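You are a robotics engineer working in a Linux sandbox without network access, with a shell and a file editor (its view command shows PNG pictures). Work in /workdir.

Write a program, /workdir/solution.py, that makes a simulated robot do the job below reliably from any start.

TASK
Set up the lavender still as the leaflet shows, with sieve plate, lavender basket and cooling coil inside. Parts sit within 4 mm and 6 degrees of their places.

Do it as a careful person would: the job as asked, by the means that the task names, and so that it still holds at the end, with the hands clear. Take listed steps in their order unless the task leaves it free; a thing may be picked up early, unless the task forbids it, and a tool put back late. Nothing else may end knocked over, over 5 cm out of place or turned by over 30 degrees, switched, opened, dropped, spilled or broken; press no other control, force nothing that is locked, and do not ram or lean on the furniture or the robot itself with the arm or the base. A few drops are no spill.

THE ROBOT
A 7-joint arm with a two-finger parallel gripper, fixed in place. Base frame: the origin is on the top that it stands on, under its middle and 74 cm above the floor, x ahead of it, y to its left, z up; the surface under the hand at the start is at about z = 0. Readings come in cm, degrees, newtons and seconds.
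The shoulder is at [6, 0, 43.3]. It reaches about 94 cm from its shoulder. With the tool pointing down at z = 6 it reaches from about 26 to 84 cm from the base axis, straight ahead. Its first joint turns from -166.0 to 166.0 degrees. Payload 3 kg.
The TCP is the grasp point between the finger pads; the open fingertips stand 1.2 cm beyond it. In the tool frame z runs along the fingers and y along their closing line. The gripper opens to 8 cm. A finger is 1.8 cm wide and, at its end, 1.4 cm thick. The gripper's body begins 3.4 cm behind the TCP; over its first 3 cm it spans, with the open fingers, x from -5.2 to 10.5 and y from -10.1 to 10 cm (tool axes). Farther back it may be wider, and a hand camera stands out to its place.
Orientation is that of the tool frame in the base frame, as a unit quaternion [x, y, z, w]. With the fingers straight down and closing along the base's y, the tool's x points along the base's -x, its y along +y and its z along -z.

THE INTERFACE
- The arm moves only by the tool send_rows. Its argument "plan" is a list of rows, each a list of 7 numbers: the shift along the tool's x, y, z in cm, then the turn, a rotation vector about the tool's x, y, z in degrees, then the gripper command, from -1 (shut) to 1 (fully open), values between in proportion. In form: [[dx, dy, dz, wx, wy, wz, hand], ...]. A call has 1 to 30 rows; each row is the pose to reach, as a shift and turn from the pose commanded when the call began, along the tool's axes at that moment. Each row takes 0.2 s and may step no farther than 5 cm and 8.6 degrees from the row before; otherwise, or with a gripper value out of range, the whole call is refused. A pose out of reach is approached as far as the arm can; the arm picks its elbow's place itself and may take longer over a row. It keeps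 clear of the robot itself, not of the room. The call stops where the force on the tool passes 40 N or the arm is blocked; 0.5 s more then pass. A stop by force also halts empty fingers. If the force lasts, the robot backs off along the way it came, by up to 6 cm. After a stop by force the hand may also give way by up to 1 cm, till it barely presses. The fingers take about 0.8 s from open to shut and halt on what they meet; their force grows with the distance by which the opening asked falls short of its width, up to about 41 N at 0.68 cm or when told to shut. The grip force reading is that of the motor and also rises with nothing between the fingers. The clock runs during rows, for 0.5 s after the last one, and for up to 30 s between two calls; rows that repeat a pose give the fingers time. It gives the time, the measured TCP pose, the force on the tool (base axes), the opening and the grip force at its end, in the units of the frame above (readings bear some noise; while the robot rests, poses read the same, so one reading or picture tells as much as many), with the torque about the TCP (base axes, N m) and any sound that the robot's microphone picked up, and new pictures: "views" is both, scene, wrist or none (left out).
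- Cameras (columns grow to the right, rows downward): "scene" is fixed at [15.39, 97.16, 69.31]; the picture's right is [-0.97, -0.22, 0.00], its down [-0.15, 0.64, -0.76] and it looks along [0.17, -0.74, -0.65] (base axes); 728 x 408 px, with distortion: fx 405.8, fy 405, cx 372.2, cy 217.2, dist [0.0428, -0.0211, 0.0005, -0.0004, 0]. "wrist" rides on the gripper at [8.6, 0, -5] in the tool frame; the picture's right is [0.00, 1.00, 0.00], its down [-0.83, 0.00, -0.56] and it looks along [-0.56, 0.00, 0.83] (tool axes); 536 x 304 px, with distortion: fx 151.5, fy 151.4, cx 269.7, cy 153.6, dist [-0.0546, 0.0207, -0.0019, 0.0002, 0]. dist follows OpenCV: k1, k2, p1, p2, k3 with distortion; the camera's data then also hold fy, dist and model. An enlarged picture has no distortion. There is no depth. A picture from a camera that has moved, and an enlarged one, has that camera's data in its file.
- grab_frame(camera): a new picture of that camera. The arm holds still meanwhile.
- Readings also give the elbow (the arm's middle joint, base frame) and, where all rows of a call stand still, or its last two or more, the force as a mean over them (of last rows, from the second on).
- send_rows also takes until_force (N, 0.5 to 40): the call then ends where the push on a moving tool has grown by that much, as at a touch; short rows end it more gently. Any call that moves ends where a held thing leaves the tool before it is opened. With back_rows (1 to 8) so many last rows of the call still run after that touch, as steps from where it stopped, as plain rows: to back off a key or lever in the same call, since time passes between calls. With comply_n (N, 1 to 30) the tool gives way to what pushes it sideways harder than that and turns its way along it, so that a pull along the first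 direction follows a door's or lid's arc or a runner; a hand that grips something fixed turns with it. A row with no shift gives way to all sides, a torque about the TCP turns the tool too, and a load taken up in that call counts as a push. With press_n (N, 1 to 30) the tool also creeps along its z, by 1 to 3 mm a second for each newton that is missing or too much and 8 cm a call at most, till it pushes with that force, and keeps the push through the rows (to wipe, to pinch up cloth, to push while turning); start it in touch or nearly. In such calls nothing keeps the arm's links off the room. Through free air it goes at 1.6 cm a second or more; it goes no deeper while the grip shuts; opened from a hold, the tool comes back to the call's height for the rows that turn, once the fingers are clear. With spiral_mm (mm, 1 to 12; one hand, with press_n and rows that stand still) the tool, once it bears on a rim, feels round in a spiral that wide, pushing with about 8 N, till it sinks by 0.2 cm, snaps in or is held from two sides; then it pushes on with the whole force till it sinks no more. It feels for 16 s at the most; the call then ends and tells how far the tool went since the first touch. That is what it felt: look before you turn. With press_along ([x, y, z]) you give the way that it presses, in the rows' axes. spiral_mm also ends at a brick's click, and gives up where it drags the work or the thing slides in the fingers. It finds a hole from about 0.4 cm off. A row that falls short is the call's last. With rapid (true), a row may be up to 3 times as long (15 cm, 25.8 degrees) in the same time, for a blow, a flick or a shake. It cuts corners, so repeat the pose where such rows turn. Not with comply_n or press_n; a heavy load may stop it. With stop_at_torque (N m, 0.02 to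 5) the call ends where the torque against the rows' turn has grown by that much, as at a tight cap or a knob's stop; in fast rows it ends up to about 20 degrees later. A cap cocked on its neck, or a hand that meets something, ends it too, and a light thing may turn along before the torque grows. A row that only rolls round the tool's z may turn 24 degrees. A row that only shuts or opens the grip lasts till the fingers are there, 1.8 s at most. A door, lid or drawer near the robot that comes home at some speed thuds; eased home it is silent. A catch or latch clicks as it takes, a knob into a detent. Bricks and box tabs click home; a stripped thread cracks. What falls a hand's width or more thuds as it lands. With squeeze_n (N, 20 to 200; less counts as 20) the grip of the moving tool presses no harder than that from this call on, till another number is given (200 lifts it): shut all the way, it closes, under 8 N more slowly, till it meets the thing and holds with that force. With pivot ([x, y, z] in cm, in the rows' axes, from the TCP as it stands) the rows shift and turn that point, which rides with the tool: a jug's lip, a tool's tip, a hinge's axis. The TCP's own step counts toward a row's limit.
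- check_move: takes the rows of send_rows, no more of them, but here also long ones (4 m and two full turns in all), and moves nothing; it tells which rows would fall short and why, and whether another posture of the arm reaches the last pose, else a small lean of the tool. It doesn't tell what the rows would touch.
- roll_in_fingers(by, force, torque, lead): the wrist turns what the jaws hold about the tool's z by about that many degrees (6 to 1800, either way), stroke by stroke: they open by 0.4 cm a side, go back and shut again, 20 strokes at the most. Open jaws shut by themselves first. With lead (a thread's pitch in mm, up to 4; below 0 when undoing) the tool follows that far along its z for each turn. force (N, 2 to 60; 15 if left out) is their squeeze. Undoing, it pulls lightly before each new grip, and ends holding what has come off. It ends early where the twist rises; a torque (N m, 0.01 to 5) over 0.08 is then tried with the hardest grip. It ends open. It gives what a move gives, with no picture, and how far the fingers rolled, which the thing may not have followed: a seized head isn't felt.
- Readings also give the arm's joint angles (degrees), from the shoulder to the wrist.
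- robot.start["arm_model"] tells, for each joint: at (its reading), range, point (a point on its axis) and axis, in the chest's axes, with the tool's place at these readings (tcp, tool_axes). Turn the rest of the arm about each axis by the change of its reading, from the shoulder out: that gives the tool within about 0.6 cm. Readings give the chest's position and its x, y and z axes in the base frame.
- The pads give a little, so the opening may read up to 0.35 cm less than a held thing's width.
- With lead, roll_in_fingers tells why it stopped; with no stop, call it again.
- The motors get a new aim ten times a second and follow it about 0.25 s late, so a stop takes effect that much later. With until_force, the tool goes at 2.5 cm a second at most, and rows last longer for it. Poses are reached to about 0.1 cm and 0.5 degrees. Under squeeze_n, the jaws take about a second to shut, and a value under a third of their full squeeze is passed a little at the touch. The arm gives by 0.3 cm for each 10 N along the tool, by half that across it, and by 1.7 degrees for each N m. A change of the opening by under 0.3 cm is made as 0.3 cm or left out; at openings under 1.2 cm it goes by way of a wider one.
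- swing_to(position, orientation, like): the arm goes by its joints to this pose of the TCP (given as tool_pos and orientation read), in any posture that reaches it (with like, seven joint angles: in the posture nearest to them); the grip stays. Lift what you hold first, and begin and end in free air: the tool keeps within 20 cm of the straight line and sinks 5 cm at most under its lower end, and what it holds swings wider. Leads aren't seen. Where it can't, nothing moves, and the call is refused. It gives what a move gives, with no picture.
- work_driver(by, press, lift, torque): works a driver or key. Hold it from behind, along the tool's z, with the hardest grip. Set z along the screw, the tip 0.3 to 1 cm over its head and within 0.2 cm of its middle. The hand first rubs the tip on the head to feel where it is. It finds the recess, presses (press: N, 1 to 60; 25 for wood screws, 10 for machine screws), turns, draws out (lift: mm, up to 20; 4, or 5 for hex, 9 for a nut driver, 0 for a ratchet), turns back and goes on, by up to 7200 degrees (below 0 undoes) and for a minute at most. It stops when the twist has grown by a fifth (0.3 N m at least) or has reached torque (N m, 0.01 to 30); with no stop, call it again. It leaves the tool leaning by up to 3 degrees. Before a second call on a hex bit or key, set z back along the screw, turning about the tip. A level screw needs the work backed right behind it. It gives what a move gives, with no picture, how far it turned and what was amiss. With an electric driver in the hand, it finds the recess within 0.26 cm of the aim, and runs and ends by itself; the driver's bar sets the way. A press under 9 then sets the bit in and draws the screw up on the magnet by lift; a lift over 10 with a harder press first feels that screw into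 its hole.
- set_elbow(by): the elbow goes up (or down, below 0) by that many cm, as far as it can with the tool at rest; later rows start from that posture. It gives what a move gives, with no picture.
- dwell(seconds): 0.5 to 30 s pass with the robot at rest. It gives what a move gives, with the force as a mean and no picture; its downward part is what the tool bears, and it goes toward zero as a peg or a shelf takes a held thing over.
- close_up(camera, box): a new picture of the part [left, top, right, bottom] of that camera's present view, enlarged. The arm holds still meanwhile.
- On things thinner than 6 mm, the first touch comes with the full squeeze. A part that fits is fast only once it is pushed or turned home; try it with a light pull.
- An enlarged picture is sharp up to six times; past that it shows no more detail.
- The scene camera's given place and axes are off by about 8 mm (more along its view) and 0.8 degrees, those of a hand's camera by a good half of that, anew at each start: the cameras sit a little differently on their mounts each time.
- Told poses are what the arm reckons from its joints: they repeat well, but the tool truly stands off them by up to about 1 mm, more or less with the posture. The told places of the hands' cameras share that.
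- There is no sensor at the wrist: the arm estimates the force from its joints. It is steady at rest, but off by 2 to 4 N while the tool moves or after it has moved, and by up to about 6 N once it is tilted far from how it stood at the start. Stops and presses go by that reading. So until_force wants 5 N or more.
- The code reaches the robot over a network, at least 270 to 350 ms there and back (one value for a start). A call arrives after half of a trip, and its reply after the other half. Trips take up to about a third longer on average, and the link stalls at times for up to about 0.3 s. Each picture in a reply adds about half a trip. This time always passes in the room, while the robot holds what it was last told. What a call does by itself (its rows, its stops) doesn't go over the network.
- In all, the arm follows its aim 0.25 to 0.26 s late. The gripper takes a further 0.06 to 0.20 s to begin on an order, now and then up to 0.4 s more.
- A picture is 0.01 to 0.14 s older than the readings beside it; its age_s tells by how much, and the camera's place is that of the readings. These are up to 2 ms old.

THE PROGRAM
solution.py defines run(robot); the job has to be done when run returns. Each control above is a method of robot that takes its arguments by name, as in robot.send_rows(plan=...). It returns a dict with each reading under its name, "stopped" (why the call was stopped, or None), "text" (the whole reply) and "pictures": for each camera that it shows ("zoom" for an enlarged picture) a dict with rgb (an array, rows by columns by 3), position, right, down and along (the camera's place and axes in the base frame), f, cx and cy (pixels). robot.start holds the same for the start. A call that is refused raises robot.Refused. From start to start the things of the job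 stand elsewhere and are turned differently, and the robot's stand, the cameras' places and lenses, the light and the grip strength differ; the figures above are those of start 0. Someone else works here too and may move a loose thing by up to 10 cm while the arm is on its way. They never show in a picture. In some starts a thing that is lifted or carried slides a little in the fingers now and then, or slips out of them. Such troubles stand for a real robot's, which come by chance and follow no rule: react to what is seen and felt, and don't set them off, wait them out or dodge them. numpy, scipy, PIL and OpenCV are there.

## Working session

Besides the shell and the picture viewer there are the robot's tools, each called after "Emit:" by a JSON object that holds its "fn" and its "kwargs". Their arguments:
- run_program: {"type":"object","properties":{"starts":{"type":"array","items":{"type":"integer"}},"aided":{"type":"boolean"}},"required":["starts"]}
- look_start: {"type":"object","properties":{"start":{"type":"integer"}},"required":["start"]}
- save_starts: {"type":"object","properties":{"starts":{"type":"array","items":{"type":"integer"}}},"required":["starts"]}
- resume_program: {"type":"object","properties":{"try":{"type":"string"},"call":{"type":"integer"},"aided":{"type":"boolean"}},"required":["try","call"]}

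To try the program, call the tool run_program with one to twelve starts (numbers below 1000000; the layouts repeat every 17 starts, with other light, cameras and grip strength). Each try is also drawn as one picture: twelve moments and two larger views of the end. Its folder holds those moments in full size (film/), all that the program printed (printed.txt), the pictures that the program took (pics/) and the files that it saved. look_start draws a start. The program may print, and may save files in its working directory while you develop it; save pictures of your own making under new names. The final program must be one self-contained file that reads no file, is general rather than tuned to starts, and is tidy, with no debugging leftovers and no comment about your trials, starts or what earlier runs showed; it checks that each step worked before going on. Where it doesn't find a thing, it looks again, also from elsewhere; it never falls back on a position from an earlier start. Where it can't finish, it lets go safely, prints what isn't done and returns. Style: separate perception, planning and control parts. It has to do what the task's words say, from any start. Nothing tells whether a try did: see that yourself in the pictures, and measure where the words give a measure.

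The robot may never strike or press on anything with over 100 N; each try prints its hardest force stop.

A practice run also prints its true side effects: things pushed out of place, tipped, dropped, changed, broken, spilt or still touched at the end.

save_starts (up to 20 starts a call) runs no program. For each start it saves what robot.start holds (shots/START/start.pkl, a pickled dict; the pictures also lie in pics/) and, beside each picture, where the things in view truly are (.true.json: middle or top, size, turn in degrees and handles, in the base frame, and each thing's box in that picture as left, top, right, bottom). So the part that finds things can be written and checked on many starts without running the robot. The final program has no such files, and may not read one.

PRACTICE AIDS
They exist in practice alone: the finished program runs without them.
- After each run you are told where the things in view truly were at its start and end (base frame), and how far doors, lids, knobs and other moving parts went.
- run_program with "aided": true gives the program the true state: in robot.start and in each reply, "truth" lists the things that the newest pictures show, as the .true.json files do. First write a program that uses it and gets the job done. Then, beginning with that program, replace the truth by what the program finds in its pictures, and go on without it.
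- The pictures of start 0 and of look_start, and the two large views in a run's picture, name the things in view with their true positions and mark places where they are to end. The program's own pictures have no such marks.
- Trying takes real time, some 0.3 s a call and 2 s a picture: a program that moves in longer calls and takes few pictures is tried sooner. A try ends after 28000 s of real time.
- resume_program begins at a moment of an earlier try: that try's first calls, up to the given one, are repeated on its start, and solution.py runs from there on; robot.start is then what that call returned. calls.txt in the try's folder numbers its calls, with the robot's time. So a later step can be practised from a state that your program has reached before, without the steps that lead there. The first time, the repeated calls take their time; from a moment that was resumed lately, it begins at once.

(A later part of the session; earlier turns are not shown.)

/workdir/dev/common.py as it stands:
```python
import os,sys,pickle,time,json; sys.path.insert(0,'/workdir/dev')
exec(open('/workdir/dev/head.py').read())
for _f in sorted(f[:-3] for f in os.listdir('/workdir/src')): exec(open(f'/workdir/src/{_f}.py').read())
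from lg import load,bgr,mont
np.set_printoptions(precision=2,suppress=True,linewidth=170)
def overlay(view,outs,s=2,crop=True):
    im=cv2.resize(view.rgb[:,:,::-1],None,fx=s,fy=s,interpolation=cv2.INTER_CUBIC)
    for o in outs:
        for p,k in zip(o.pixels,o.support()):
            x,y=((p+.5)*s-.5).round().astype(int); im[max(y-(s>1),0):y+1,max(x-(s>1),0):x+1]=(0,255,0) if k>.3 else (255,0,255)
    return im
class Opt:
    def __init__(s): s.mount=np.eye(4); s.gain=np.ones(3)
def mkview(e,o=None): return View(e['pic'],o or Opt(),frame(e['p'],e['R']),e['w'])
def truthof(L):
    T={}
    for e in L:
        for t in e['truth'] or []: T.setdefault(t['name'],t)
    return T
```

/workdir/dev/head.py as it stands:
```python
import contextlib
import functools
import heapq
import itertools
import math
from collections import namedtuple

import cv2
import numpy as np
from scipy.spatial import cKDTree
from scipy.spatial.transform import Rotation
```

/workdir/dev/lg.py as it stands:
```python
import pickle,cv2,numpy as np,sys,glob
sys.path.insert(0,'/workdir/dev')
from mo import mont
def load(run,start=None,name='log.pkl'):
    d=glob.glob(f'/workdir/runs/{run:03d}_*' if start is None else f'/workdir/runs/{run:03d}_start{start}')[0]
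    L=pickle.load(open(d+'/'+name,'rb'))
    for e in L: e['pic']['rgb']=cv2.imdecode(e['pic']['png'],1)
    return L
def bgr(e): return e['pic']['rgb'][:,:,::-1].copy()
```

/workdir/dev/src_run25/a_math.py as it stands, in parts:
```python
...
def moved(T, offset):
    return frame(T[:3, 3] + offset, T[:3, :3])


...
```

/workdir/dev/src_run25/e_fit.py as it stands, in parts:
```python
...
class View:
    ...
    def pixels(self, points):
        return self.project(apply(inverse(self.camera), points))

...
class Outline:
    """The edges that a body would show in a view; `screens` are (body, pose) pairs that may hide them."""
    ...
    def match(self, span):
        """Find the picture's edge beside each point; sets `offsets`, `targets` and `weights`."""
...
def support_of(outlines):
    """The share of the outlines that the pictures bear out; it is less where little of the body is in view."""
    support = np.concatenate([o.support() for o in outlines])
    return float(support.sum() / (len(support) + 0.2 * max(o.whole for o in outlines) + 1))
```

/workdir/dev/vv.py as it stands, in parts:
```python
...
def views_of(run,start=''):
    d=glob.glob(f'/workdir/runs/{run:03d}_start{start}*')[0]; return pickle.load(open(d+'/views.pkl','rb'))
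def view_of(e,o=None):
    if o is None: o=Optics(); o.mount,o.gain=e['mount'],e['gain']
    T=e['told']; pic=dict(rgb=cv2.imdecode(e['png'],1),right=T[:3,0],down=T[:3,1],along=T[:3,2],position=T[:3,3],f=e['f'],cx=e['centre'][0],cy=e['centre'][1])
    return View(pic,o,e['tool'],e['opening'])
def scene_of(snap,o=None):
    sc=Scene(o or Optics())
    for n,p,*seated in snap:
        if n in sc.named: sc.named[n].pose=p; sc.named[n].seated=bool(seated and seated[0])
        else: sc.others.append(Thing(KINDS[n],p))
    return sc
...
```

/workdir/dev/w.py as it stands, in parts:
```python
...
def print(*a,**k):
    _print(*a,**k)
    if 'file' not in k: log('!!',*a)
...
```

```bash
cd /workdir && cat dev/vv.py && cat dev/w.py && grep -n "basket" runs/026_start17/log.txt | head -60
```

```text
from worlds import *
KINDS['wall']=WALL
def views_of(run,start=''):
    d=glob.glob(f'/workdir/runs/{run:03d}_start{start}*')[0]; return pickle.load(open(d+'/views.pkl','rb'))
def view_of(e,o=None):
    if o is None: o=Optics(); o.mount,o.gain=e['mount'],e['gain']
    T=e['told']; pic=dict(rgb=cv2.imdecode(e['png'],1),right=T[:3,0],down=T[:3,1],along=T[:3,2],position=T[:3,3],f=e['f'],cx=e['centre'][0],cy=e['centre'][1])
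    return View(pic,o,e['tool'],e['opening'])
def scene_of(snap,o=None):
    sc=Scene(o or Optics())
    for n,p,*seated in snap:
        if n in sc.named: sc.named[n].pose=p; sc.named[n].seated=bool(seated and seated[0])
        else: sc.others.append(Thing(KINDS[n],p))
    return sc
def draw(e,names,key='after',s=2):
    v=view_of(e); sc=scene_of(e[key]); outs=[]
    for t in sc.things():
        if any(n in t.name for n in names) and v.shows(t.middle,t.kind.body.reach):
            outs.append(Outline(v,v.camera,t.kind.body,t.pose,screens_before(v,t.middle,t.kind.body.reach,sc.search([v],t).screens)).match(2))
    return overlay(v,outs,s)
if __name__=='__main__':
    run,start=(sys.argv[1].split(':')+[''])[:2]; V={e['n']:e for e in views_of(int(run),start)}
    ns=[int(x) for x in sys.argv[3:]]; names=sys.argv[2].split(',')
    mont([draw(V[n],names) for n in ns],2 if len(ns)>1 else 1,'/workdir/v/a.png',1 if len(ns)<2 else 0.62,ns)
# ---------------- development wrapper: logs only ----------------
import pickle, time, traceback, os
np.set_printoptions(precision=2,suppress=True,linewidth=200)
LOGF=open('log.txt','w'); VIEWS=[]; T0=time.time()
def log(*a): print('%4d %4.0fs'%(PX.n,time.time()-T0),*a,file=LOGF,flush=True)
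class Proxy:
    def __init__(s,r,start): s.r=r; s.start=start; s.Refused=r.Refused; s.n=0; s.truth={}; s.last=[]
    def __getattr__(s,name):
        f=getattr(s.r,name)
        def call(**k):
            s.n+=1
            try: rep=f(**k)
            except s.r.Refused as e: log('REFUSED',name,str(e)[:30],A.arm.joints.round(),np.round(k.get('like',0))); raise
            if rep.get('truth'):
                s.last=rep['truth']
                for t in rep['truth']: s.truth[t['name']]=t
            if rep.get('stopped'): log('  stop',name,str(rep['stopped']).replace('the force on the tool changed by as much as was asked','touch')[:60 if 'as was asked' not in str(rep['stopped']) else 26],rep.get('force'),rep.get('tool_pos'))
            for line in rep['text'].split('\n'):
                if line.startswith(('sound','heard')) : log('  ',line[:100])
            if name=='check_move' and 'every row' not in rep['text']: log('  check',rep['text'][:200])
            return rep
        return call
def err(t):
    c=[u for u in PX.last if u['name'].endswith(t.name)]
    if not c or t.pose is None: return '-'
    P=apply(t.pose,t.kind.body.corners); m=t.middle if abs(t.pose[2,2])<.99 or t.kind.period else (P.min(0)+P.max(0))/2
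    u=min(c,key=lambda u:np.linalg.norm(m-u['centre']))
    return 'err%s tilt %.1f/%s'%((m-u['centre']).round(2),angle_between(t.pose[:3,2],UP),u['tilt'])+(' yaw%.1f'%wrap(heading(t.pose[:3,0])-u['yaw'],t.kind.period) if t.kind.period else '')
def hook(cls,name,after=None,before=None):
    f=getattr(cls,name)
    def g(self,*a,**k):
        if before: before(self,*a,**k)
        t=time.time(); r=f(self,*a,**k)
        if after: after(self,r,time.time()-t,*a,**k)
        return r
    setattr(cls,name,g)
def snap(sc): return [(t.name,None if t.pose is None else t.pose.copy(),t.seated) for t in [sc.stand,*sc.parts,*sc.others]]
def on_tile(e,v,dt,*a,**k):
    if VIEWS: VIEWS[-1].setdefault('after',snap(A.scene))
    VIEWS.append(dict(n=PX.n,png=cv2.imencode('.png',v.rgb)[1],told=v.told,f=v.f,centre=v.centre,tool=v.tool,opening=e.arm.opening,mount=e.optics.mount,gain=e.optics.gain,before=snap(A.scene),truth=PX.last,joints=e.arm.joints))
hook(Eyes,'tile',on_tile)
FITS=[]
hook(Search,'fitted',lambda s,r,dt,*a,**k: FITS.append(int(100*r.score)))
def on_refit(sc,r,dt,views,t,*a):
    VIEWS[-1].setdefault('refit',[]).append((t.name,t.pose.copy(),r))
    if len(views)<4: log('    refit',t.name,'s%.2f'%r,err(t))
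hook(Scene,'refit',on_refit)
hook(Scene,'touch_up',lambda sc,r,dt,v,t: log('    support',t.name,FITS[-1],err(t)))
hook(Scene,'move',None,lambda sc,t,p: log('  MOVED',t.name,'from',t.middle,'to',apply(p,t.kind.body.middle)))
hook(Scene,'examine',lambda sc,r,dt,v,t: (VIEWS[-1].update(after=snap(sc)),log('  EXAMINE',t.name,r,len(v),'views best',max(FITS[-30:],default=0),t.middle,err(t),'%.0fs'%dt)),lambda *a: FITS.clear())
hook(Scene,'guesses',lambda sc,r,dt,v,t,c,rad: rad>10 and log('  GUESSES',t.name,rad,[('%.2f'%f.score,apply(f.pose,t.kind.body.middle).round().tolist()) for f in r[:3]],'%.0fs'%dt))
hook(Arm,'feel_in',lambda a,r,dt,f: log('  FEEL',a.tool[:3,3]),lambda a,f: log('  feel from',a.tool[:3,3]))
hook(Scene,'sits',lambda sc,r,dt,v,t: (VIEWS[-1].update(after=snap(sc)),log('  sits' if r else '  NOT SITS',FITS[-3:],err(t),'rel',t.pose[:3,3]-sc.seat_of(t)[:3,3])))
hook(Scene,'follow',lambda sc,r,dt,v,t,*a: log('  FOLLOW',t.name,r,t.middle,err(t),'%.0fs'%dt))
def on_obs(a,r,dt,part,sup=(),*x,**k):
    VIEWS[-1].update(after=snap(a.scene),held=part.name)
    d=inverse(a.intended.tool)@a.grasp.tool; e=''
    if sup or k:
        s=part.kind.spun(a.scene.seat_of(part),part.pose); e='toseat %s %.1f'%(part.pose[:3,3]-s[:3,3],gap(s,part.pose)[1])
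    log('  held',FITS[:5],'shift',d[:3,3],vector_of(d[:3,:3]).round(1),err(part),e,'w%.2f'%a.arm.opening,'F',a.arm.force)
hook(Assembler,'observe',on_obs,lambda *a,**k: FITS.clear())
def tilt_of(T): return angle_between(T[:3,2],-UP)
def on_plan(a,p,dt,part): log(' NOPLAN','%.0fs'%dt) if p is None else log(' plan',part.name,'c%.1f(%.1f %.1f)'%(p.cost,p.pick.cost,p.place.cost),'grasp',p.grasp.tool[:3,3],'w',p.grasp.width,'tilts %.0f %.0f'%(tilt_of(p.pick.pose@p.grasp.tool),tilt_of(p.place.pose@p.grasp.tool)),'open',p.pick.opening,p.place.opening,'depth',p.pick.depth,p.place.depth,'%.0fs'%dt)
hook(Assembler,'plan',on_plan)
hook(Planner,'nudge',lambda p,r,dt,*a: log(' NUDGE',r and (r.tool[:3,3],r.way,tilt_of(r.tool)),'%.0fs'%dt))
hook(Assembler,'insert',None,lambda a,part,v,s: log(' insert' if s else ' PARK',part.name,'c%.1f'%v.cost,v.pose[:3,3],'tilt %.0f'%tilt_of(v.pose@a.grasp.tool),v.joints.round()))
hook(Scout,'travel',lambda s,r,dt,j,*a: np.abs(s.arm.joints-j).max()>6 and log('  posture off',s.arm.joints-j))
hook(Scout,'find',None,lambda s,p: log(' FIND',p.name))
def on_survey(s,r,dt):
    sc=s.scene; m=sc.optics.mount; PX.last=list(PX.truth.values())
    log('survey mount',m[:3,3],vector_of(m[:3,:3]),'missing',[t.name for t in sc.missing()])
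    for t in sc.things(): log('    ',t.name,t.middle,err(t))
hook(Scout,'survey',on_survey)
def before_install(a,part):
    pickle.dump(dict(start=PX.start,things=snap(a.scene),gain=a.scene.optics.gain,mount=a.scene.optics.mount,asked=a.arm.asked),open('state_%s.pkl'%part.name.replace(' ','_'),'wb'))
    log('=====',part.name)
hook(Assembler,'install',None,before_install)
_print=print
def print(*a,**k):
    _print(*a,**k)
    if 'file' not in k: log('!!',*a)
KINDS={k.name:k for k in (PARTS_BOARD,LEAFLET,PLANT,PHIAL,WALL)}
RESUME=None; UNTIL=None
try: exec(open('/workdir/dev/cfg.py').read())
except OSError: pass
_run=run; _init=Assembler.__init__
def init(self,robot):
    global A
    A=self; _init(self,robot)
    if RESUME:
        sc=self.scene; sc.optics.gain,sc.optics.mount=S['gain'],S['mount']
        for n,p,seated in S['things']:
            if n in sc.named: sc.named[n].pose,sc.named[n].seated=p,seated
            else: sc.others.append(Thing(KINDS[n],p))
        self.arm.read(robot.dwell(seconds=0.5)); self.arm.asked=S['asked']; self.scout.survey=lambda: None
    f=self.install
    def inst(part):
        if part.name==UNTIL: raise KeyboardInterrupt
        if not part.seated: f(part)
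    self.install=inst
Assembler.__init__=init
def run(robot):
    global PX,S
    if RESUME: S=pickle.load(open(RESUME,'rb'))
    PX=Proxy(robot,S['start'] if RESUME else {k:v for k,v in robot.start.items()})
    try: _run(PX)
    except KeyboardInterrupt: pass
    except Exception: print(traceback.format_exc()[-900:])
    finally:
        if VIEWS: VIEWS[-1].setdefault('after',snap(A.scene))
        pickle.dump(VIEWS,open('views.pkl','wb'))
8:  43  111s      lavender basket [35.75 50.42  3.55] err[-0.05  0.12 -0.05] tilt 0.0/0
102: 224  347s ===== lavender basket
103: 224  352s  plan lavender basket c5.7(0.5 4.4) grasp [0.   0.   6.34] w 1.2 tilts 22 22 open 3.2 1.65 depth 0.0 5.2 5s
104: 229  357s     refit lavender basket s0.62 err[-0.02  0.19 -0.05] tilt 0.0/0
105: 232  359s     refit lavender basket s0.64 err[ 0.01  0.17 -0.05] tilt 0.0/0
107: 238  364s  insert lavender basket c5.0 [27.95 15.17 17.1 ] tilt 22 [ 31. -26.   3. 162.   3.  66.   1.]
119: 253  428s !! lavender basket: it stopped 0.5 cm short of its seat
121: 256  435s  PARK lavender basket c0.5 [22.   38.11  0.  ] tilt 22 [ 65.  31.   1. 134.   3.  36.   4.]
129: 268  463s !! lavender basket: it stopped 0.5 cm short of its seat
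131: 271  466s  PARK lavender basket c0.1 [25.  43.3  0. ] tilt 22 [ 65.  37.   1. 122.   2.  43.   4.]
139: 282  488s !! lavender basket: it stopped 0.5 cm short of its seat
141: 285  491s  PARK lavender basket c0.1 [22.   38.11  0.  ] tilt 22 [ 64.  31.   3. 134.   1.  36.   5.]
149: 294  510s !! lavender basket: it stopped 0.5 cm short of its seat
151: 297  513s  PARK lavender basket c0.1 [25.  43.3  0. ] tilt 22 [ 62.  37.   3. 122.  -0.  43.   5.]
159: 307  532s !! lavender basket: it stopped 0.5 cm short of its seat
161: 310  535s  PARK lavender basket c0.2 [22.   38.11  0.  ] tilt 22 [ 64.  31.   3. 134. -11.  37.  -3.]
169: 319  553s !! lavender basket: it stopped 0.5 cm short of its seat
171: 322  557s  PARK lavender basket c0.1 [25.  43.3  0. ] tilt 22 [ 62.  37.   5. 122. -12.  43.  -3.]
179: 333  577s !! lavender basket: it stopped 0.5 cm short of its seat
181: 336  580s  PARK lavender basket c0.1 [28.  48.5  0. ] tilt 22 [ 61.  43.   6. 109. -12.  50.  -4.]
189: 345  601s !! lavender basket: it stopped 0.4 cm short of its seat
191: 348  604s  PARK lavender basket c0.1 [25.  43.3  0. ] tilt 22 [ 62.  37.   5. 122. -11.  43.  -3.]
199: 357  626s !! lavender basket: it stopped 0.4 cm short of its seat
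201: 360  629s  PARK lavender basket c0.1 [28.  48.5  0. ] tilt 22 [ 60.  43.   7. 109. -13.  50.  -4.]
209: 371  653s !! lavender basket: it stopped 0.4 cm short of its seat
211: 374  656s  PARK lavender basket c0.2 [25.  43.3  0. ] tilt 22 [ 67.  36.   2. 124. -19.  41. -15.]
220: 385  681s !! lavender basket: it stopped 0.6 cm short of its seat
222: 388  684s  PARK lavender basket c0.1 [22.   38.11  0.  ] tilt 22 [ 65.  31.   4. 134. -17.  36.  -6.]
230: 398  707s !! lavender basket: it stopped 0.6 cm short of its seat
232: 401  710s  PARK lavender basket c0.1 [16.48 40.8   0.  ] tilt 22 [ 72.  32.   5. 133. -19.  37.  -6.]
240: 412  733s !! lavender basket: it stopped 0.6 cm short of its seat
242: 415  736s  PARK lavender basket c0.1 [10.64 42.69  0.  ] tilt 22 [ 81.  33.   4. 131. -12.  38.  -4.]
250: 426  760s !! lavender basket: it stopped 0.6 cm short of its seat
252: 429  763s  PARK lavender basket c0.1 [ 9.19 36.87  0.  ] tilt 22 [ 81.  28.   4. 142. -14.  32.  -1.]
260: 438  785s !! lavender basket: it stopped 0.6 cm short of its seat
262: 441  789s  PARK lavender basket c0.1 [10.64 42.69  0.  ] tilt 22 [ 78.  33.   6. 131. -15.  39.  -2.]
270: 450  810s !! lavender basket: it stopped 0.6 cm short of its seat
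272: 453  813s  PARK lavender basket c0.2 [ 9.19 36.87  0.  ] tilt 22 [ 81.  28.   4. 142. -14.  32.  -1.]
280: 462  835s !! lavender basket: it stopped 0.6 cm short of its seat
282: 465  838s  PARK lavender basket c0.2 [10.64 42.69  0.  ] tilt 22 [ 78.  33.   5. 131.  -2.  38.   5.]
291: 478  864s !! lavender basket: it stopped 0.5 cm short of its seat
293: 481  867s  insert lavender basket c14.9 [28.05 15.16 17.1 ] tilt 22 [108. -77. -63. 169. -73. 101. -32.]
297: 488  875s !! lavender basket: a swing was refused: it found no way there; nothing moved
298: 488  875s  PARK lavender basket c1.0 [ 9.19 36.87  0.  ] tilt 22 [ 98.  28.  -9. 145. -23.  27. -18.]
303: 502  890s !! Stopped: the lavender basket could not be seated.
304: 502  890s !! Not in place: lavender basket, onion dome, blue flask, funnel, small ring, tall cooler, cooling coil, swan neck, thermometer.
```

```bash
cd /workdir && cat src/e_fit.py
```

```text
# ======================================================================
# Perception: fitting shapes to the edges in pictures
# ======================================================================

EDGE_CONTRAST = 22.0
EDGE_DIRECTIONS = 8
TABLE_GREY = 175.0

# The ranges of hue, saturation and brightness in which the materials show, once the table is a neutral grey.
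ANY_HUE = (-99, 999)
COLOURS = {
    TABLE: (ANY_HUE, (-1, 0.12), (0.35, 0.9)), COPPER: ((-8, 30), (0.35, 2), (0.08, 2)),
    BRASS: ((24, 55), (0.22, 2), (0.2, 2)), STEEL: (ANY_HUE, (-1, 0.16), (0.3, 2)),
    WHITE: (ANY_HUE, (-1, 0.12), (0.4, 2)), IRON: (ANY_HUE, (-1, 0.4), (-1, 0.46)),
    PURPLE: ((243, 280), (0.12, 2), (0.15, 2)), BLUE: ((212, 236), (0.35, 2), (0.15, 2)),
    WOOD: ((28, 45), (0.15, 0.6), (0.5, 2)), CLAY: ((12, 23), (0.4, 0.68), (0.2, 2)),
    GLASS: ((8, 27), (0.35, 2), (0.12, 0.6)), PRINT: (ANY_HUE, (-1, 0.1), (0.72, 2)),
}


class View:
    """An undistorted picture. `optics` holds the colour balance and the error of the camera's mount."""

    def __init__(self, picture, optics, tool, opening):
        self.rgb, self.optics = np.asarray(picture["rgb"]), optics
        u, _, v = np.linalg.svd(np.array([picture["right"], picture["down"], picture["along"]], float).T)
        self.told = frame(picture["position"], u @ v)
        self.f, self.centre = float(picture["f"]), np.array([picture["cx"], picture["cy"]], float)
        self.size = np.array(self.rgb.shape[1::-1])
        self.tool, self.fingers = tool, fingers_at(round(opening, 1))
        self._layers = {}

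    @property
    def camera(self):
        return self.told @ self.optics.mount

    def image(self):
        return cv2.GaussianBlur((self.rgb * self.optics.gain).astype(np.float32), (0, 0), 0.8)

    def tensor(self):
        """How strongly the colour changes along x and y: the sums xx, xy and yy."""
        dx, dy = (cv2.Sobel(self.image, cv2.CV_32F, *order) / 4 for order in ((1, 0), (0, 1)))
        scale = (0.5 + self.image.mean(axis=2) / 255) ** 2
        return [np.sum(a * b, axis=2) / scale for a, b in ((dx, dx), (dx, dy), (dy, dy))]

    def likeness(self):
        """For each material, how much each pixel looks like it."""
        hue, saturation, brightness = cv2.split(cv2.cvtColor(self.image / 255, cv2.COLOR_RGB2HSV))
        channels = (((hue + 40) % 360 - 40, 5), (saturation, 0.07), (brightness, 0.1))
        layers = np.ones((len(COLOURS),) + hue.shape, np.float32)
        for material, ranges in COLOURS.items():
            for (channel, soft), (low, high) in zip(channels, ranges):
                layers[material] *= np.clip(1 + np.minimum(channel - low, high - channel) / soft, 0, 1)
        busy = (self.tensor[0] + self.tensor[2] > EDGE_CONTRAST ** 2).astype(np.float32)
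        layers[PRINT] = np.prod([np.minimum(3 * cv2.blur(x, (31, 31)), 1) for x in (layers[PRINT], busy)], axis=0)
        return (layers * 255).astype(np.uint8)

    def layers(self, slack):
        """The likenesses, followed by maps of the edges that lie within `slack` pixels, one for each direction."""
        if slack not in self._layers:
            xx, xy, yy = self.tensor
            across = [np.sqrt(np.abs(xx * c * c + 2 * xy * c * s + yy * s * s))
                      for c, s, _ in map(level, np.arange(EDGE_DIRECTIONS) * 180 / EDGE_DIRECTIONS)]
            disc = cv2.getStructuringElement(cv2.MORPH_ELLIPSE, (2 * slack + 1,) * 2)
            excess = [np.maximum(g - across[k - EDGE_DIRECTIONS // 2], 0) for k, g in enumerate(across)]
            edges = [cv2.dilate((255 * g / (g + EDGE_CONTRAST)).astype(np.uint8), disc) for g in excess]
            self._layers[slack] = np.concatenate([self.likeness, edges])
        return self._layers[slack]

    def uncovered(self, screens):
        """A mask of the pixels, within the border, that the (body, pose) pairs cover with boards at most."""
        mask = np.zeros(self.rgb.shape[:2], np.uint8)
        mask[1:-1, 1:-1] = 1
        for body, pose in screens:
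            for shape in body.shapes:
                seen = apply(inverse(self.camera) @ pose @ shape.at, shape.corners)
                if seen[:, 2].min() > 0.5 and WOOD not in shape.materials:
                    cv2.fillConvexPoly(mask, cv2.convexHull(self.project(seen).round().astype(np.int32)), 0)
        return mask

    def project(self, seen):
        """Pixels of points that are given in the camera's frame."""
        return self.f * seen[..., :2] / np.maximum(seen[..., 2:], 0.1) + self.centre

    def pixels(self, points):
        return self.project(apply(inverse(self.camera), points))

    def scale_at(self, point):
        """Pixels to a centimetre."""
        return self.f / np.linalg.norm(self.camera[:3, 3] - point)

    def within(self, pixels, border=0):
        return np.all((pixels >= border) & (pixels <= self.size - 1 - border), axis=-1)

    def rays(self, pixels):
        flat = (np.asarray(pixels, float) - self.centre) / self.f
        return np.concatenate([flat, np.ones(flat.shape[:-1] + (1,))], axis=-1) @ self.camera[:3, :3].T

    def sample(self, pixels):
        """Interpolated colours at a two-dimensional array of pixels."""
        return cv2.remap(self.image, pixels.astype(np.float32), None, cv2.INTER_LINEAR, borderMode=cv2.BORDER_REPLICATE)

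    def shows(self, point, reach=0.0):
        """Whether the picture takes in some of the ball round this point."""
        seen = apply(inverse(self.camera), point)
        return seen[2] > 1 and bool(self.within(self.project(seen), -self.f * reach / seen[2]))


def unhidden(points, lens, screens):
    """Which of the points none of the (body, pose) pairs hides from the lens."""
    clear = np.ones(len(points), bool)
    for body, pose in screens:
        own, eye = apply(inverse(pose), points[clear]), apply(inverse(pose), lens)
        clear[clear] = body.cast(own + 0.03 * unit(eye - own), eye - own)[0] > 1
    return clear


class Outline:
    """The edges that a body would show in a view; `screens` are (body, pose) pairs that may hide them."""

    def __init__(self, view, camera, body, pose, screens=(), spacing=4.0):
        self.view = view
        eye = apply(inverse(pose), camera[:3, 3])
        step = spacing * max(np.linalg.norm(eye - body.middle) - body.reach / 3, 3.0) / view.f
        points, tangents = body.edges(eye, step)
        relative = inverse(camera) @ pose
        seen = apply(relative, points)
        keep = np.flatnonzero((seen[:, 2] > 1) & view.within(view.project(seen), 3))
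        keep = keep[unhidden(apply(pose, points[keep]), camera[:3, 3], screens)]
        self.points, self.whole = points[keep], len(points)
        self.pixels = view.project(seen[keep])
        along = view.project(apply(relative, self.points + 0.01 * tangents[keep])) - self.pixels
        self.normals = unit(along)[:, ::-1] * [1, -1]

    def profiles(self, span):
        """The strength of the picture's edges across the outline, from -span to span pixels."""
        across = np.arange(-span - 1, span + 2)[None, :, None] * self.normals[:, None]
        along = self.normals[:, None, ::-1] * [1.5, -1.5]
        strip = sum(self.view.sample(self.pixels[:, None] + across + k * along) for k in (-1, 0, 1)) / 3
        change = np.linalg.norm(strip[:, 2:] - strip[:, :-2], axis=2)
        return change / (0.5 + strip[:, 1:-1].mean(axis=2) / 255)

    def match(self, span):
        """Find the picture's edge beside each point; sets `offsets`, `targets` and `weights`."""
        self.offsets, self.weights = np.zeros(len(self.points)), np.zeros(len(self.points))
        if len(self.points):
            strength = self.profiles(span + 1)
            left, mid, right = strength[:, :-2], strength[:, 1:-1], strength[:, 2:]
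            steps = np.arange(-span, span + 1)
            merit = np.where((mid >= left) & (mid > right), mid / (mid + EDGE_CONTRAST), 0)
            best = np.arange(len(mid)), np.argmax(merit * np.exp(-(steps / (1.2 * span)) ** 2), axis=1)
            curve = np.minimum(left[best] - 2 * mid[best] + right[best], -1e-6)
            self.offsets = steps[best[1]] + np.clip(0.5 * (left[best] - right[best]) / curve, -0.5, 0.5)
            self.weights = np.clip(2 * merit[best] - 0.3, 0, 1)
        self.targets = self.pixels + self.offsets[:, None] * self.normals
        return self

    def misses(self, relative):
        """How far the points lie from their edges if the body stands at `relative` to the camera."""
        return np.sum((self.view.project(apply(relative, self.points)) - self.targets) * self.normals, axis=1)

    def support(self, tolerance=1.3):
        """For each point, how well an edge of the picture bears it out."""
        return np.minimum(self.weights * 2, 1) * (np.abs(self.offsets) < tolerance)


def fit_edges(sightings, slack, spans=(10, 6, 4, 3, 2), spacing=4.0):
    """Adjust parameters, which start at zero, until outlines lie on their pictures' edges.

    `sightings(parameters)` lists (view, camera pose, body, body pose, screens); `slack` tells how far
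    each parameter is expected to be off. Gives the parameters and the last outlines."""
    slack = np.asarray(slack, float)
    values = np.zeros(len(slack))

    def outlines_at(span):
        return [Outline(*sighting, spacing=spacing).match(span) for sighting in sightings(values)]

    for span in spans:
        outlines = outlines_at(span)

        def misses(trial):
            return np.concatenate([o.misses(inverse(s[1]) @ s[3]) for o, s in zip(outlines, sightings(trial))])

        miss = misses(values)
        slopes = np.stack([(misses(values + step) - miss) / 1e-3 for step in np.eye(len(slack)) * 1e-3], axis=1)
        trust = np.concatenate([o.weights for o in outlines]) / 4
        change = np.zeros(len(slack))
        for scale in np.geomspace(span, max(span / 5, 0.5), 6):
            weights = trust / (1 + ((miss + slopes @ change) / scale) ** 2) ** 2
            normal = slopes.T @ (slopes * weights[:, None]) + np.diag(slack ** -2)
            change = -np.linalg.solve(normal, slopes.T @ (weights * miss) + values / slack ** 2)
        values = values + change
    return values, outlines_at(2)


def nudged(pose, values, about=(0, 0, 0)):
    """The pose shifted and turned, along the outer axes, about one of its own points."""
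    pivot = apply(pose, about)
    return frame(pivot + values[:3], rotation_of(values[3:6])) @ frame(-pivot) @ pose


def support_of(outlines):
    """The share of the outlines that the pictures bear out; it is less where little of the body is in view."""
    support = np.concatenate([o.support() for o in outlines])
    return float(support.sum() / (len(support) + 0.2 * max(o.whole for o in outlines) + 1))
```

```bash
cd /workdir && sed -n 100,132p runs/026_start17/log.txt | cut -c1-260 && cd dev && OMP_NUM_THREADS=1 python vv.py 26:17 basket,column 238 241 246 249
```

```text
 220  343s   held [42, 57, 57, 55] shift [ 0.06 -0.03 -0.06] [0. 0. 0.] err[ 0.1   0.16 -0.12] tilt 0.2/0 toseat [ 0.04  0.01 -0.09] 0.2 w5.65 F [-1.6 -0.9  0.4]
 224  347s   sits [55, 58, 63] err[ 0.05  0.17 -0.03] tilt 0.0/0 rel [-0.02  0.02  0.  ]
 224  347s ===== lavender basket
 224  352s  plan lavender basket c5.7(0.5 4.4) grasp [0.   0.   6.34] w 1.2 tilts 22 22 open 3.2 1.65 depth 0.0 5.2 5s
 229  357s     refit lavender basket s0.62 err[-0.02  0.19 -0.05] tilt 0.0/0
 232  359s     refit lavender basket s0.64 err[ 0.01  0.17 -0.05] tilt 0.0/0
 238  364s   held [37, 52, 44, 41] shift [-0.29  0.01  0.17] [-0. -0. -0.] err[-0.04  0.07  0.34] tilt 0.5/1 toseat [  7.79  35.12 -14.3 ] 0.5 w1.19 F [-0.9 -1.7 -0.5]
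 238  364s  insert lavender basket c5.0 [27.95 15.17 17.1 ] tilt 22 [ 31. -26.   3. 162.   3.  66.   1.]
 241  368s     support short column 45 err[ 0.08  0.14 -0.03] tilt 0.0/0
 241  368s   held [31, 43, 43, 43, 45] shift [-0.34 -0.07  0.31] [ 0. -0.  0.] err[-0.04  0.09  0.37] tilt 0.3/1 toseat [-0.23 -0.05  8.13] 0.3 w1.19 F [-1.2 -0.4 -0.7]
 246  373s     support short column 41 err[ 0.09  0.16 -0.03] tilt 0.0/0
 246  373s   held [43, 41, 42, 42, 41] shift [-0.34 -0.07  0.31] [ 0. -0.  0.] err[-0.02  0.13  0.42] tilt 0.3/1 toseat [-0.   -0.02  5.88] 0.3 w1.19 F [-1.7 -1.1 -1.2]
 249  378s     support short column 42 err[ 0.15  0.16 -0.03] tilt 0.0/0
 249  378s   held [41, 46, 45, 46, 42] shift [-0.34 -0.07  0.31] [ 0. -0.  0.] err[0.01 0.14 0.39] tilt 0.4/0 toseat [-0.02 -0.05  1.15] 0.4 w1.19 F [-2.6 -1.  -1.4]
 250  383s   stop send_rows stopped in row 8: touch; t [-1.8, -1.6, -1.0] [28.22, 15.24, 23.46]
 251  384s   held [29, 18, 21, 19] shift [-0.34 -0.07  0.31] [ 0. -0.  0.] err[0.01 0.1  0.38] tilt 0.1/1 toseat [-0.05  0.04  0.44] 0.1 w1.19 F [-1.8 -1.6 -1. ]
 251  384s   feel from [28.22 15.24 23.46]
 252  426s   FEEL [28.26 15.25 23.47]
 253  428s   held [22, 29, 28, 25] shift [-0.25 -0.    0.38] [-0. -0. -0.] err[0.08 0.21 0.43] tilt 0.2/0 toseat [0.12 0.06 0.48] 0.2 w1.15 F [-3.1 -2.2  6.9]
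 253  428s !! lavender basket: it stopped 0.5 cm short of its seat
 256  435s   held [29, 45, 46, 45] shift [-0.35 -0.01  0.29] [-0. -0. -0.] err[0.   0.12 0.43] tilt 0.3/0 toseat [-0.04 -0.12  7.69] 0.3 w1.15 F [-1.  -1.1 -1.8]
 256  435s  PARK lavender basket c0.5 [22.   38.11  0.  ] tilt 22 [ 65.  31.   1. 134.   3.  36.   4.]
 260  440s   held [31, 49, 47, 45] shift [-0.3   0.1   0.24] [-0. -0. -0.] err[0.01 0.07 0.36] tilt 0.3/0  w1.12 F [-0.6  0.3 -0.3]
 264  445s   held [48, 51, 53, 54] shift [-0.3   0.1   0.24] [-0. -0. -0.] err[0.02 0.03 0.38] tilt 0.3/0  w1.12 F [-1.2  0.8 -0.6]
 265  446s   stop send_rows stopped in row 5: touch; t [-0.9, 0.5, 0.9] [22.09, 38.37, 6.4]
 266  447s   held [42, 49, 50, 49] shift [-0.36  0.05  0.26] [-0. -0. -0.] err[0.02 0.05 0.39] tilt 0.3/0 toseat [ -6.01  22.99 -16.66] 0.3 w1.12 F [-0.9  0.5  0.9]
 266  447s   feel from [22.09 38.37  6.4 ]
 267  461s   FEEL [22.07 38.26  6.41]
 268  463s   held [48, 47, 49, 51] shift [-0.36  0.05  0.26] [-0. -0. -0.] err[-0.    0.03  0.4 ] tilt 0.2/0 toseat [ -6.04  22.88 -16.65] 0.3 w1.12 F [ 1.7 -2.   9.3]
 268  463s !! lavender basket: it stopped 0.5 cm short of its seat
 271  466s   held [51, 53, 52, 51] shift [-0.36  0.05  0.26] [-0. -0. -0.] err[0.04 0.08 0.44] tilt 0.3/0 toseat [ -6.13  23.01 -14.6 ] 0.3 w1.12 F [-2.3  0.1 -0.7]
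 271  466s  PARK lavender basket c0.1 [25.  43.3  0. ] tilt 22 [ 65.  37.   1. 122.   2.  43.   4.]
 273  468s   held [49, 53, 53, 54] shift [-0.36  0.05  0.26] [-0. -0. -0.] err[0.07 0.03 0.42] tilt 0.3/0  w1.12 F [-2.  -0.1  0.5]
```

View /workdir/v/a.png

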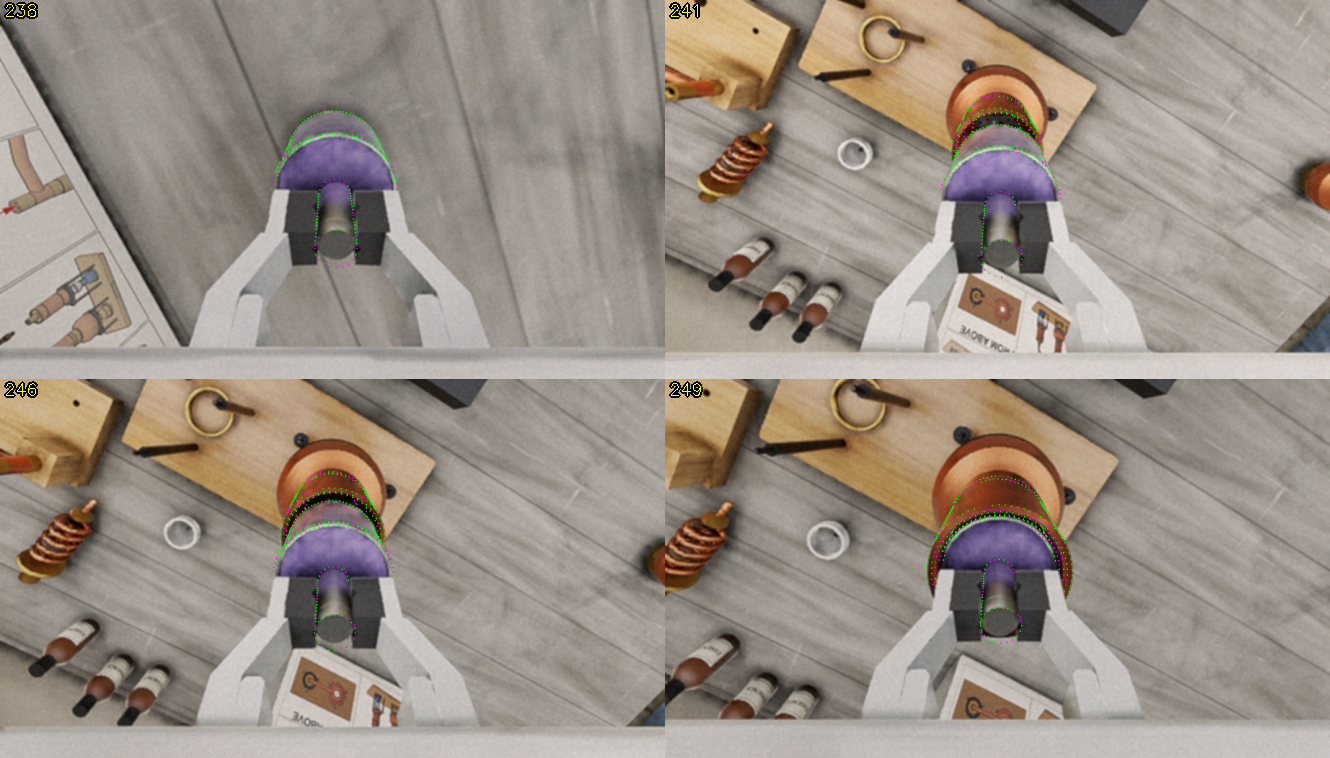

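```bash
cd /workdir/dev && cat > bk.py <<'EOF'
from vv import *
run,start=sys.argv[1].split(':'); V={e['n']:e for e in views_of(int(run),start)}
name=sys.argv[2]
ims=[]
for n in map(int,sys.argv[3:]):
    e=V[n]; v=view_of(e); sc=scene_of(e['after']); t=[p for p in sc.parts if name in p.name][0]
    u=[u for u in e['truth'] if u['name'].endswith(t.name)][0]
    true=moved(t.pose,np.array(u['centre'])-t.middle)
    for pose in (t.pose,true):
        o=Outline(v,v.camera,t.kind.body,pose,[(v.fingers,v.tool)]).match(2)
        im=overlay(v,[o],4); c=(v.pixels(t.middle)*4).astype(int)
        x0=max(c[0]-330,0); y0=max(c[1]-220,0)
        ims.append(im[y0:y0+560,x0:x0+660]); print(n,support_of([o]),u['centre'],t.middle)
cv2.imwrite('/workdir/v/a.png',np.vstack([np.hstack(ims[i:i+2]) for i in range(0,len(ims),2)])[...,::-1] if 0 else np.vstack([np.hstack(ims[i:i+2]) for i in range(0,len(ims),2)]))
EOF
grep -n "def overlay" -A16 common.py worlds.py | head -30; grep -n "def mont" -A14 common.py worlds.py | head -20
```

```text
common.py:6:def overlay(view,outs,s=2,crop=True):
common.py-7-    im=cv2.resize(view.rgb[:,:,::-1],None,fx=s,fy=s,interpolation=cv2.INTER_CUBIC)
common.py-8-    for o in outs:
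common.py-9-        for p,k in zip(o.pixels,o.support()):
common.py-10-            x,y=((p+.5)*s-.5).round().astype(int); im[max(y-(s>1),0):y+1,max(x-(s>1),0):x+1]=(0,255,0) if k>.3 else (255,0,255)
common.py-11-    return im
common.py-12-class Opt:
common.py-13-    def __init__(s): s.mount=np.eye(4); s.gain=np.ones(3)
common.py-14-def mkview(e,o=None): return View(e['pic'],o or Opt(),frame(e['p'],e['R']),e['w'])
common.py-15-def truthof(L):
common.py-16-    T={}
common.py-17-    for e in L:
common.py-18-        for t in e['truth'] or []: T.setdefault(t['name'],t)
common.py-19-    return T
```

```bash
cd /workdir/dev && OMP_NUM_THREADS=1 python bk.py 26:17 basket 238 271
```

```text
238 0.6617485880851746 [35.8, 50.2, 6.0] [35.76 50.27  6.34]
238 0.3805498778820038 [35.8, 50.2, 6.0] [35.76 50.27  6.34]
271 0.6782074570655823 [21.9, 38.1, 5.6] [21.93 38.18  6.04]
271 0.4392860531806946 [21.9, 38.1, 5.6] [21.93 38.18  6.04]
```

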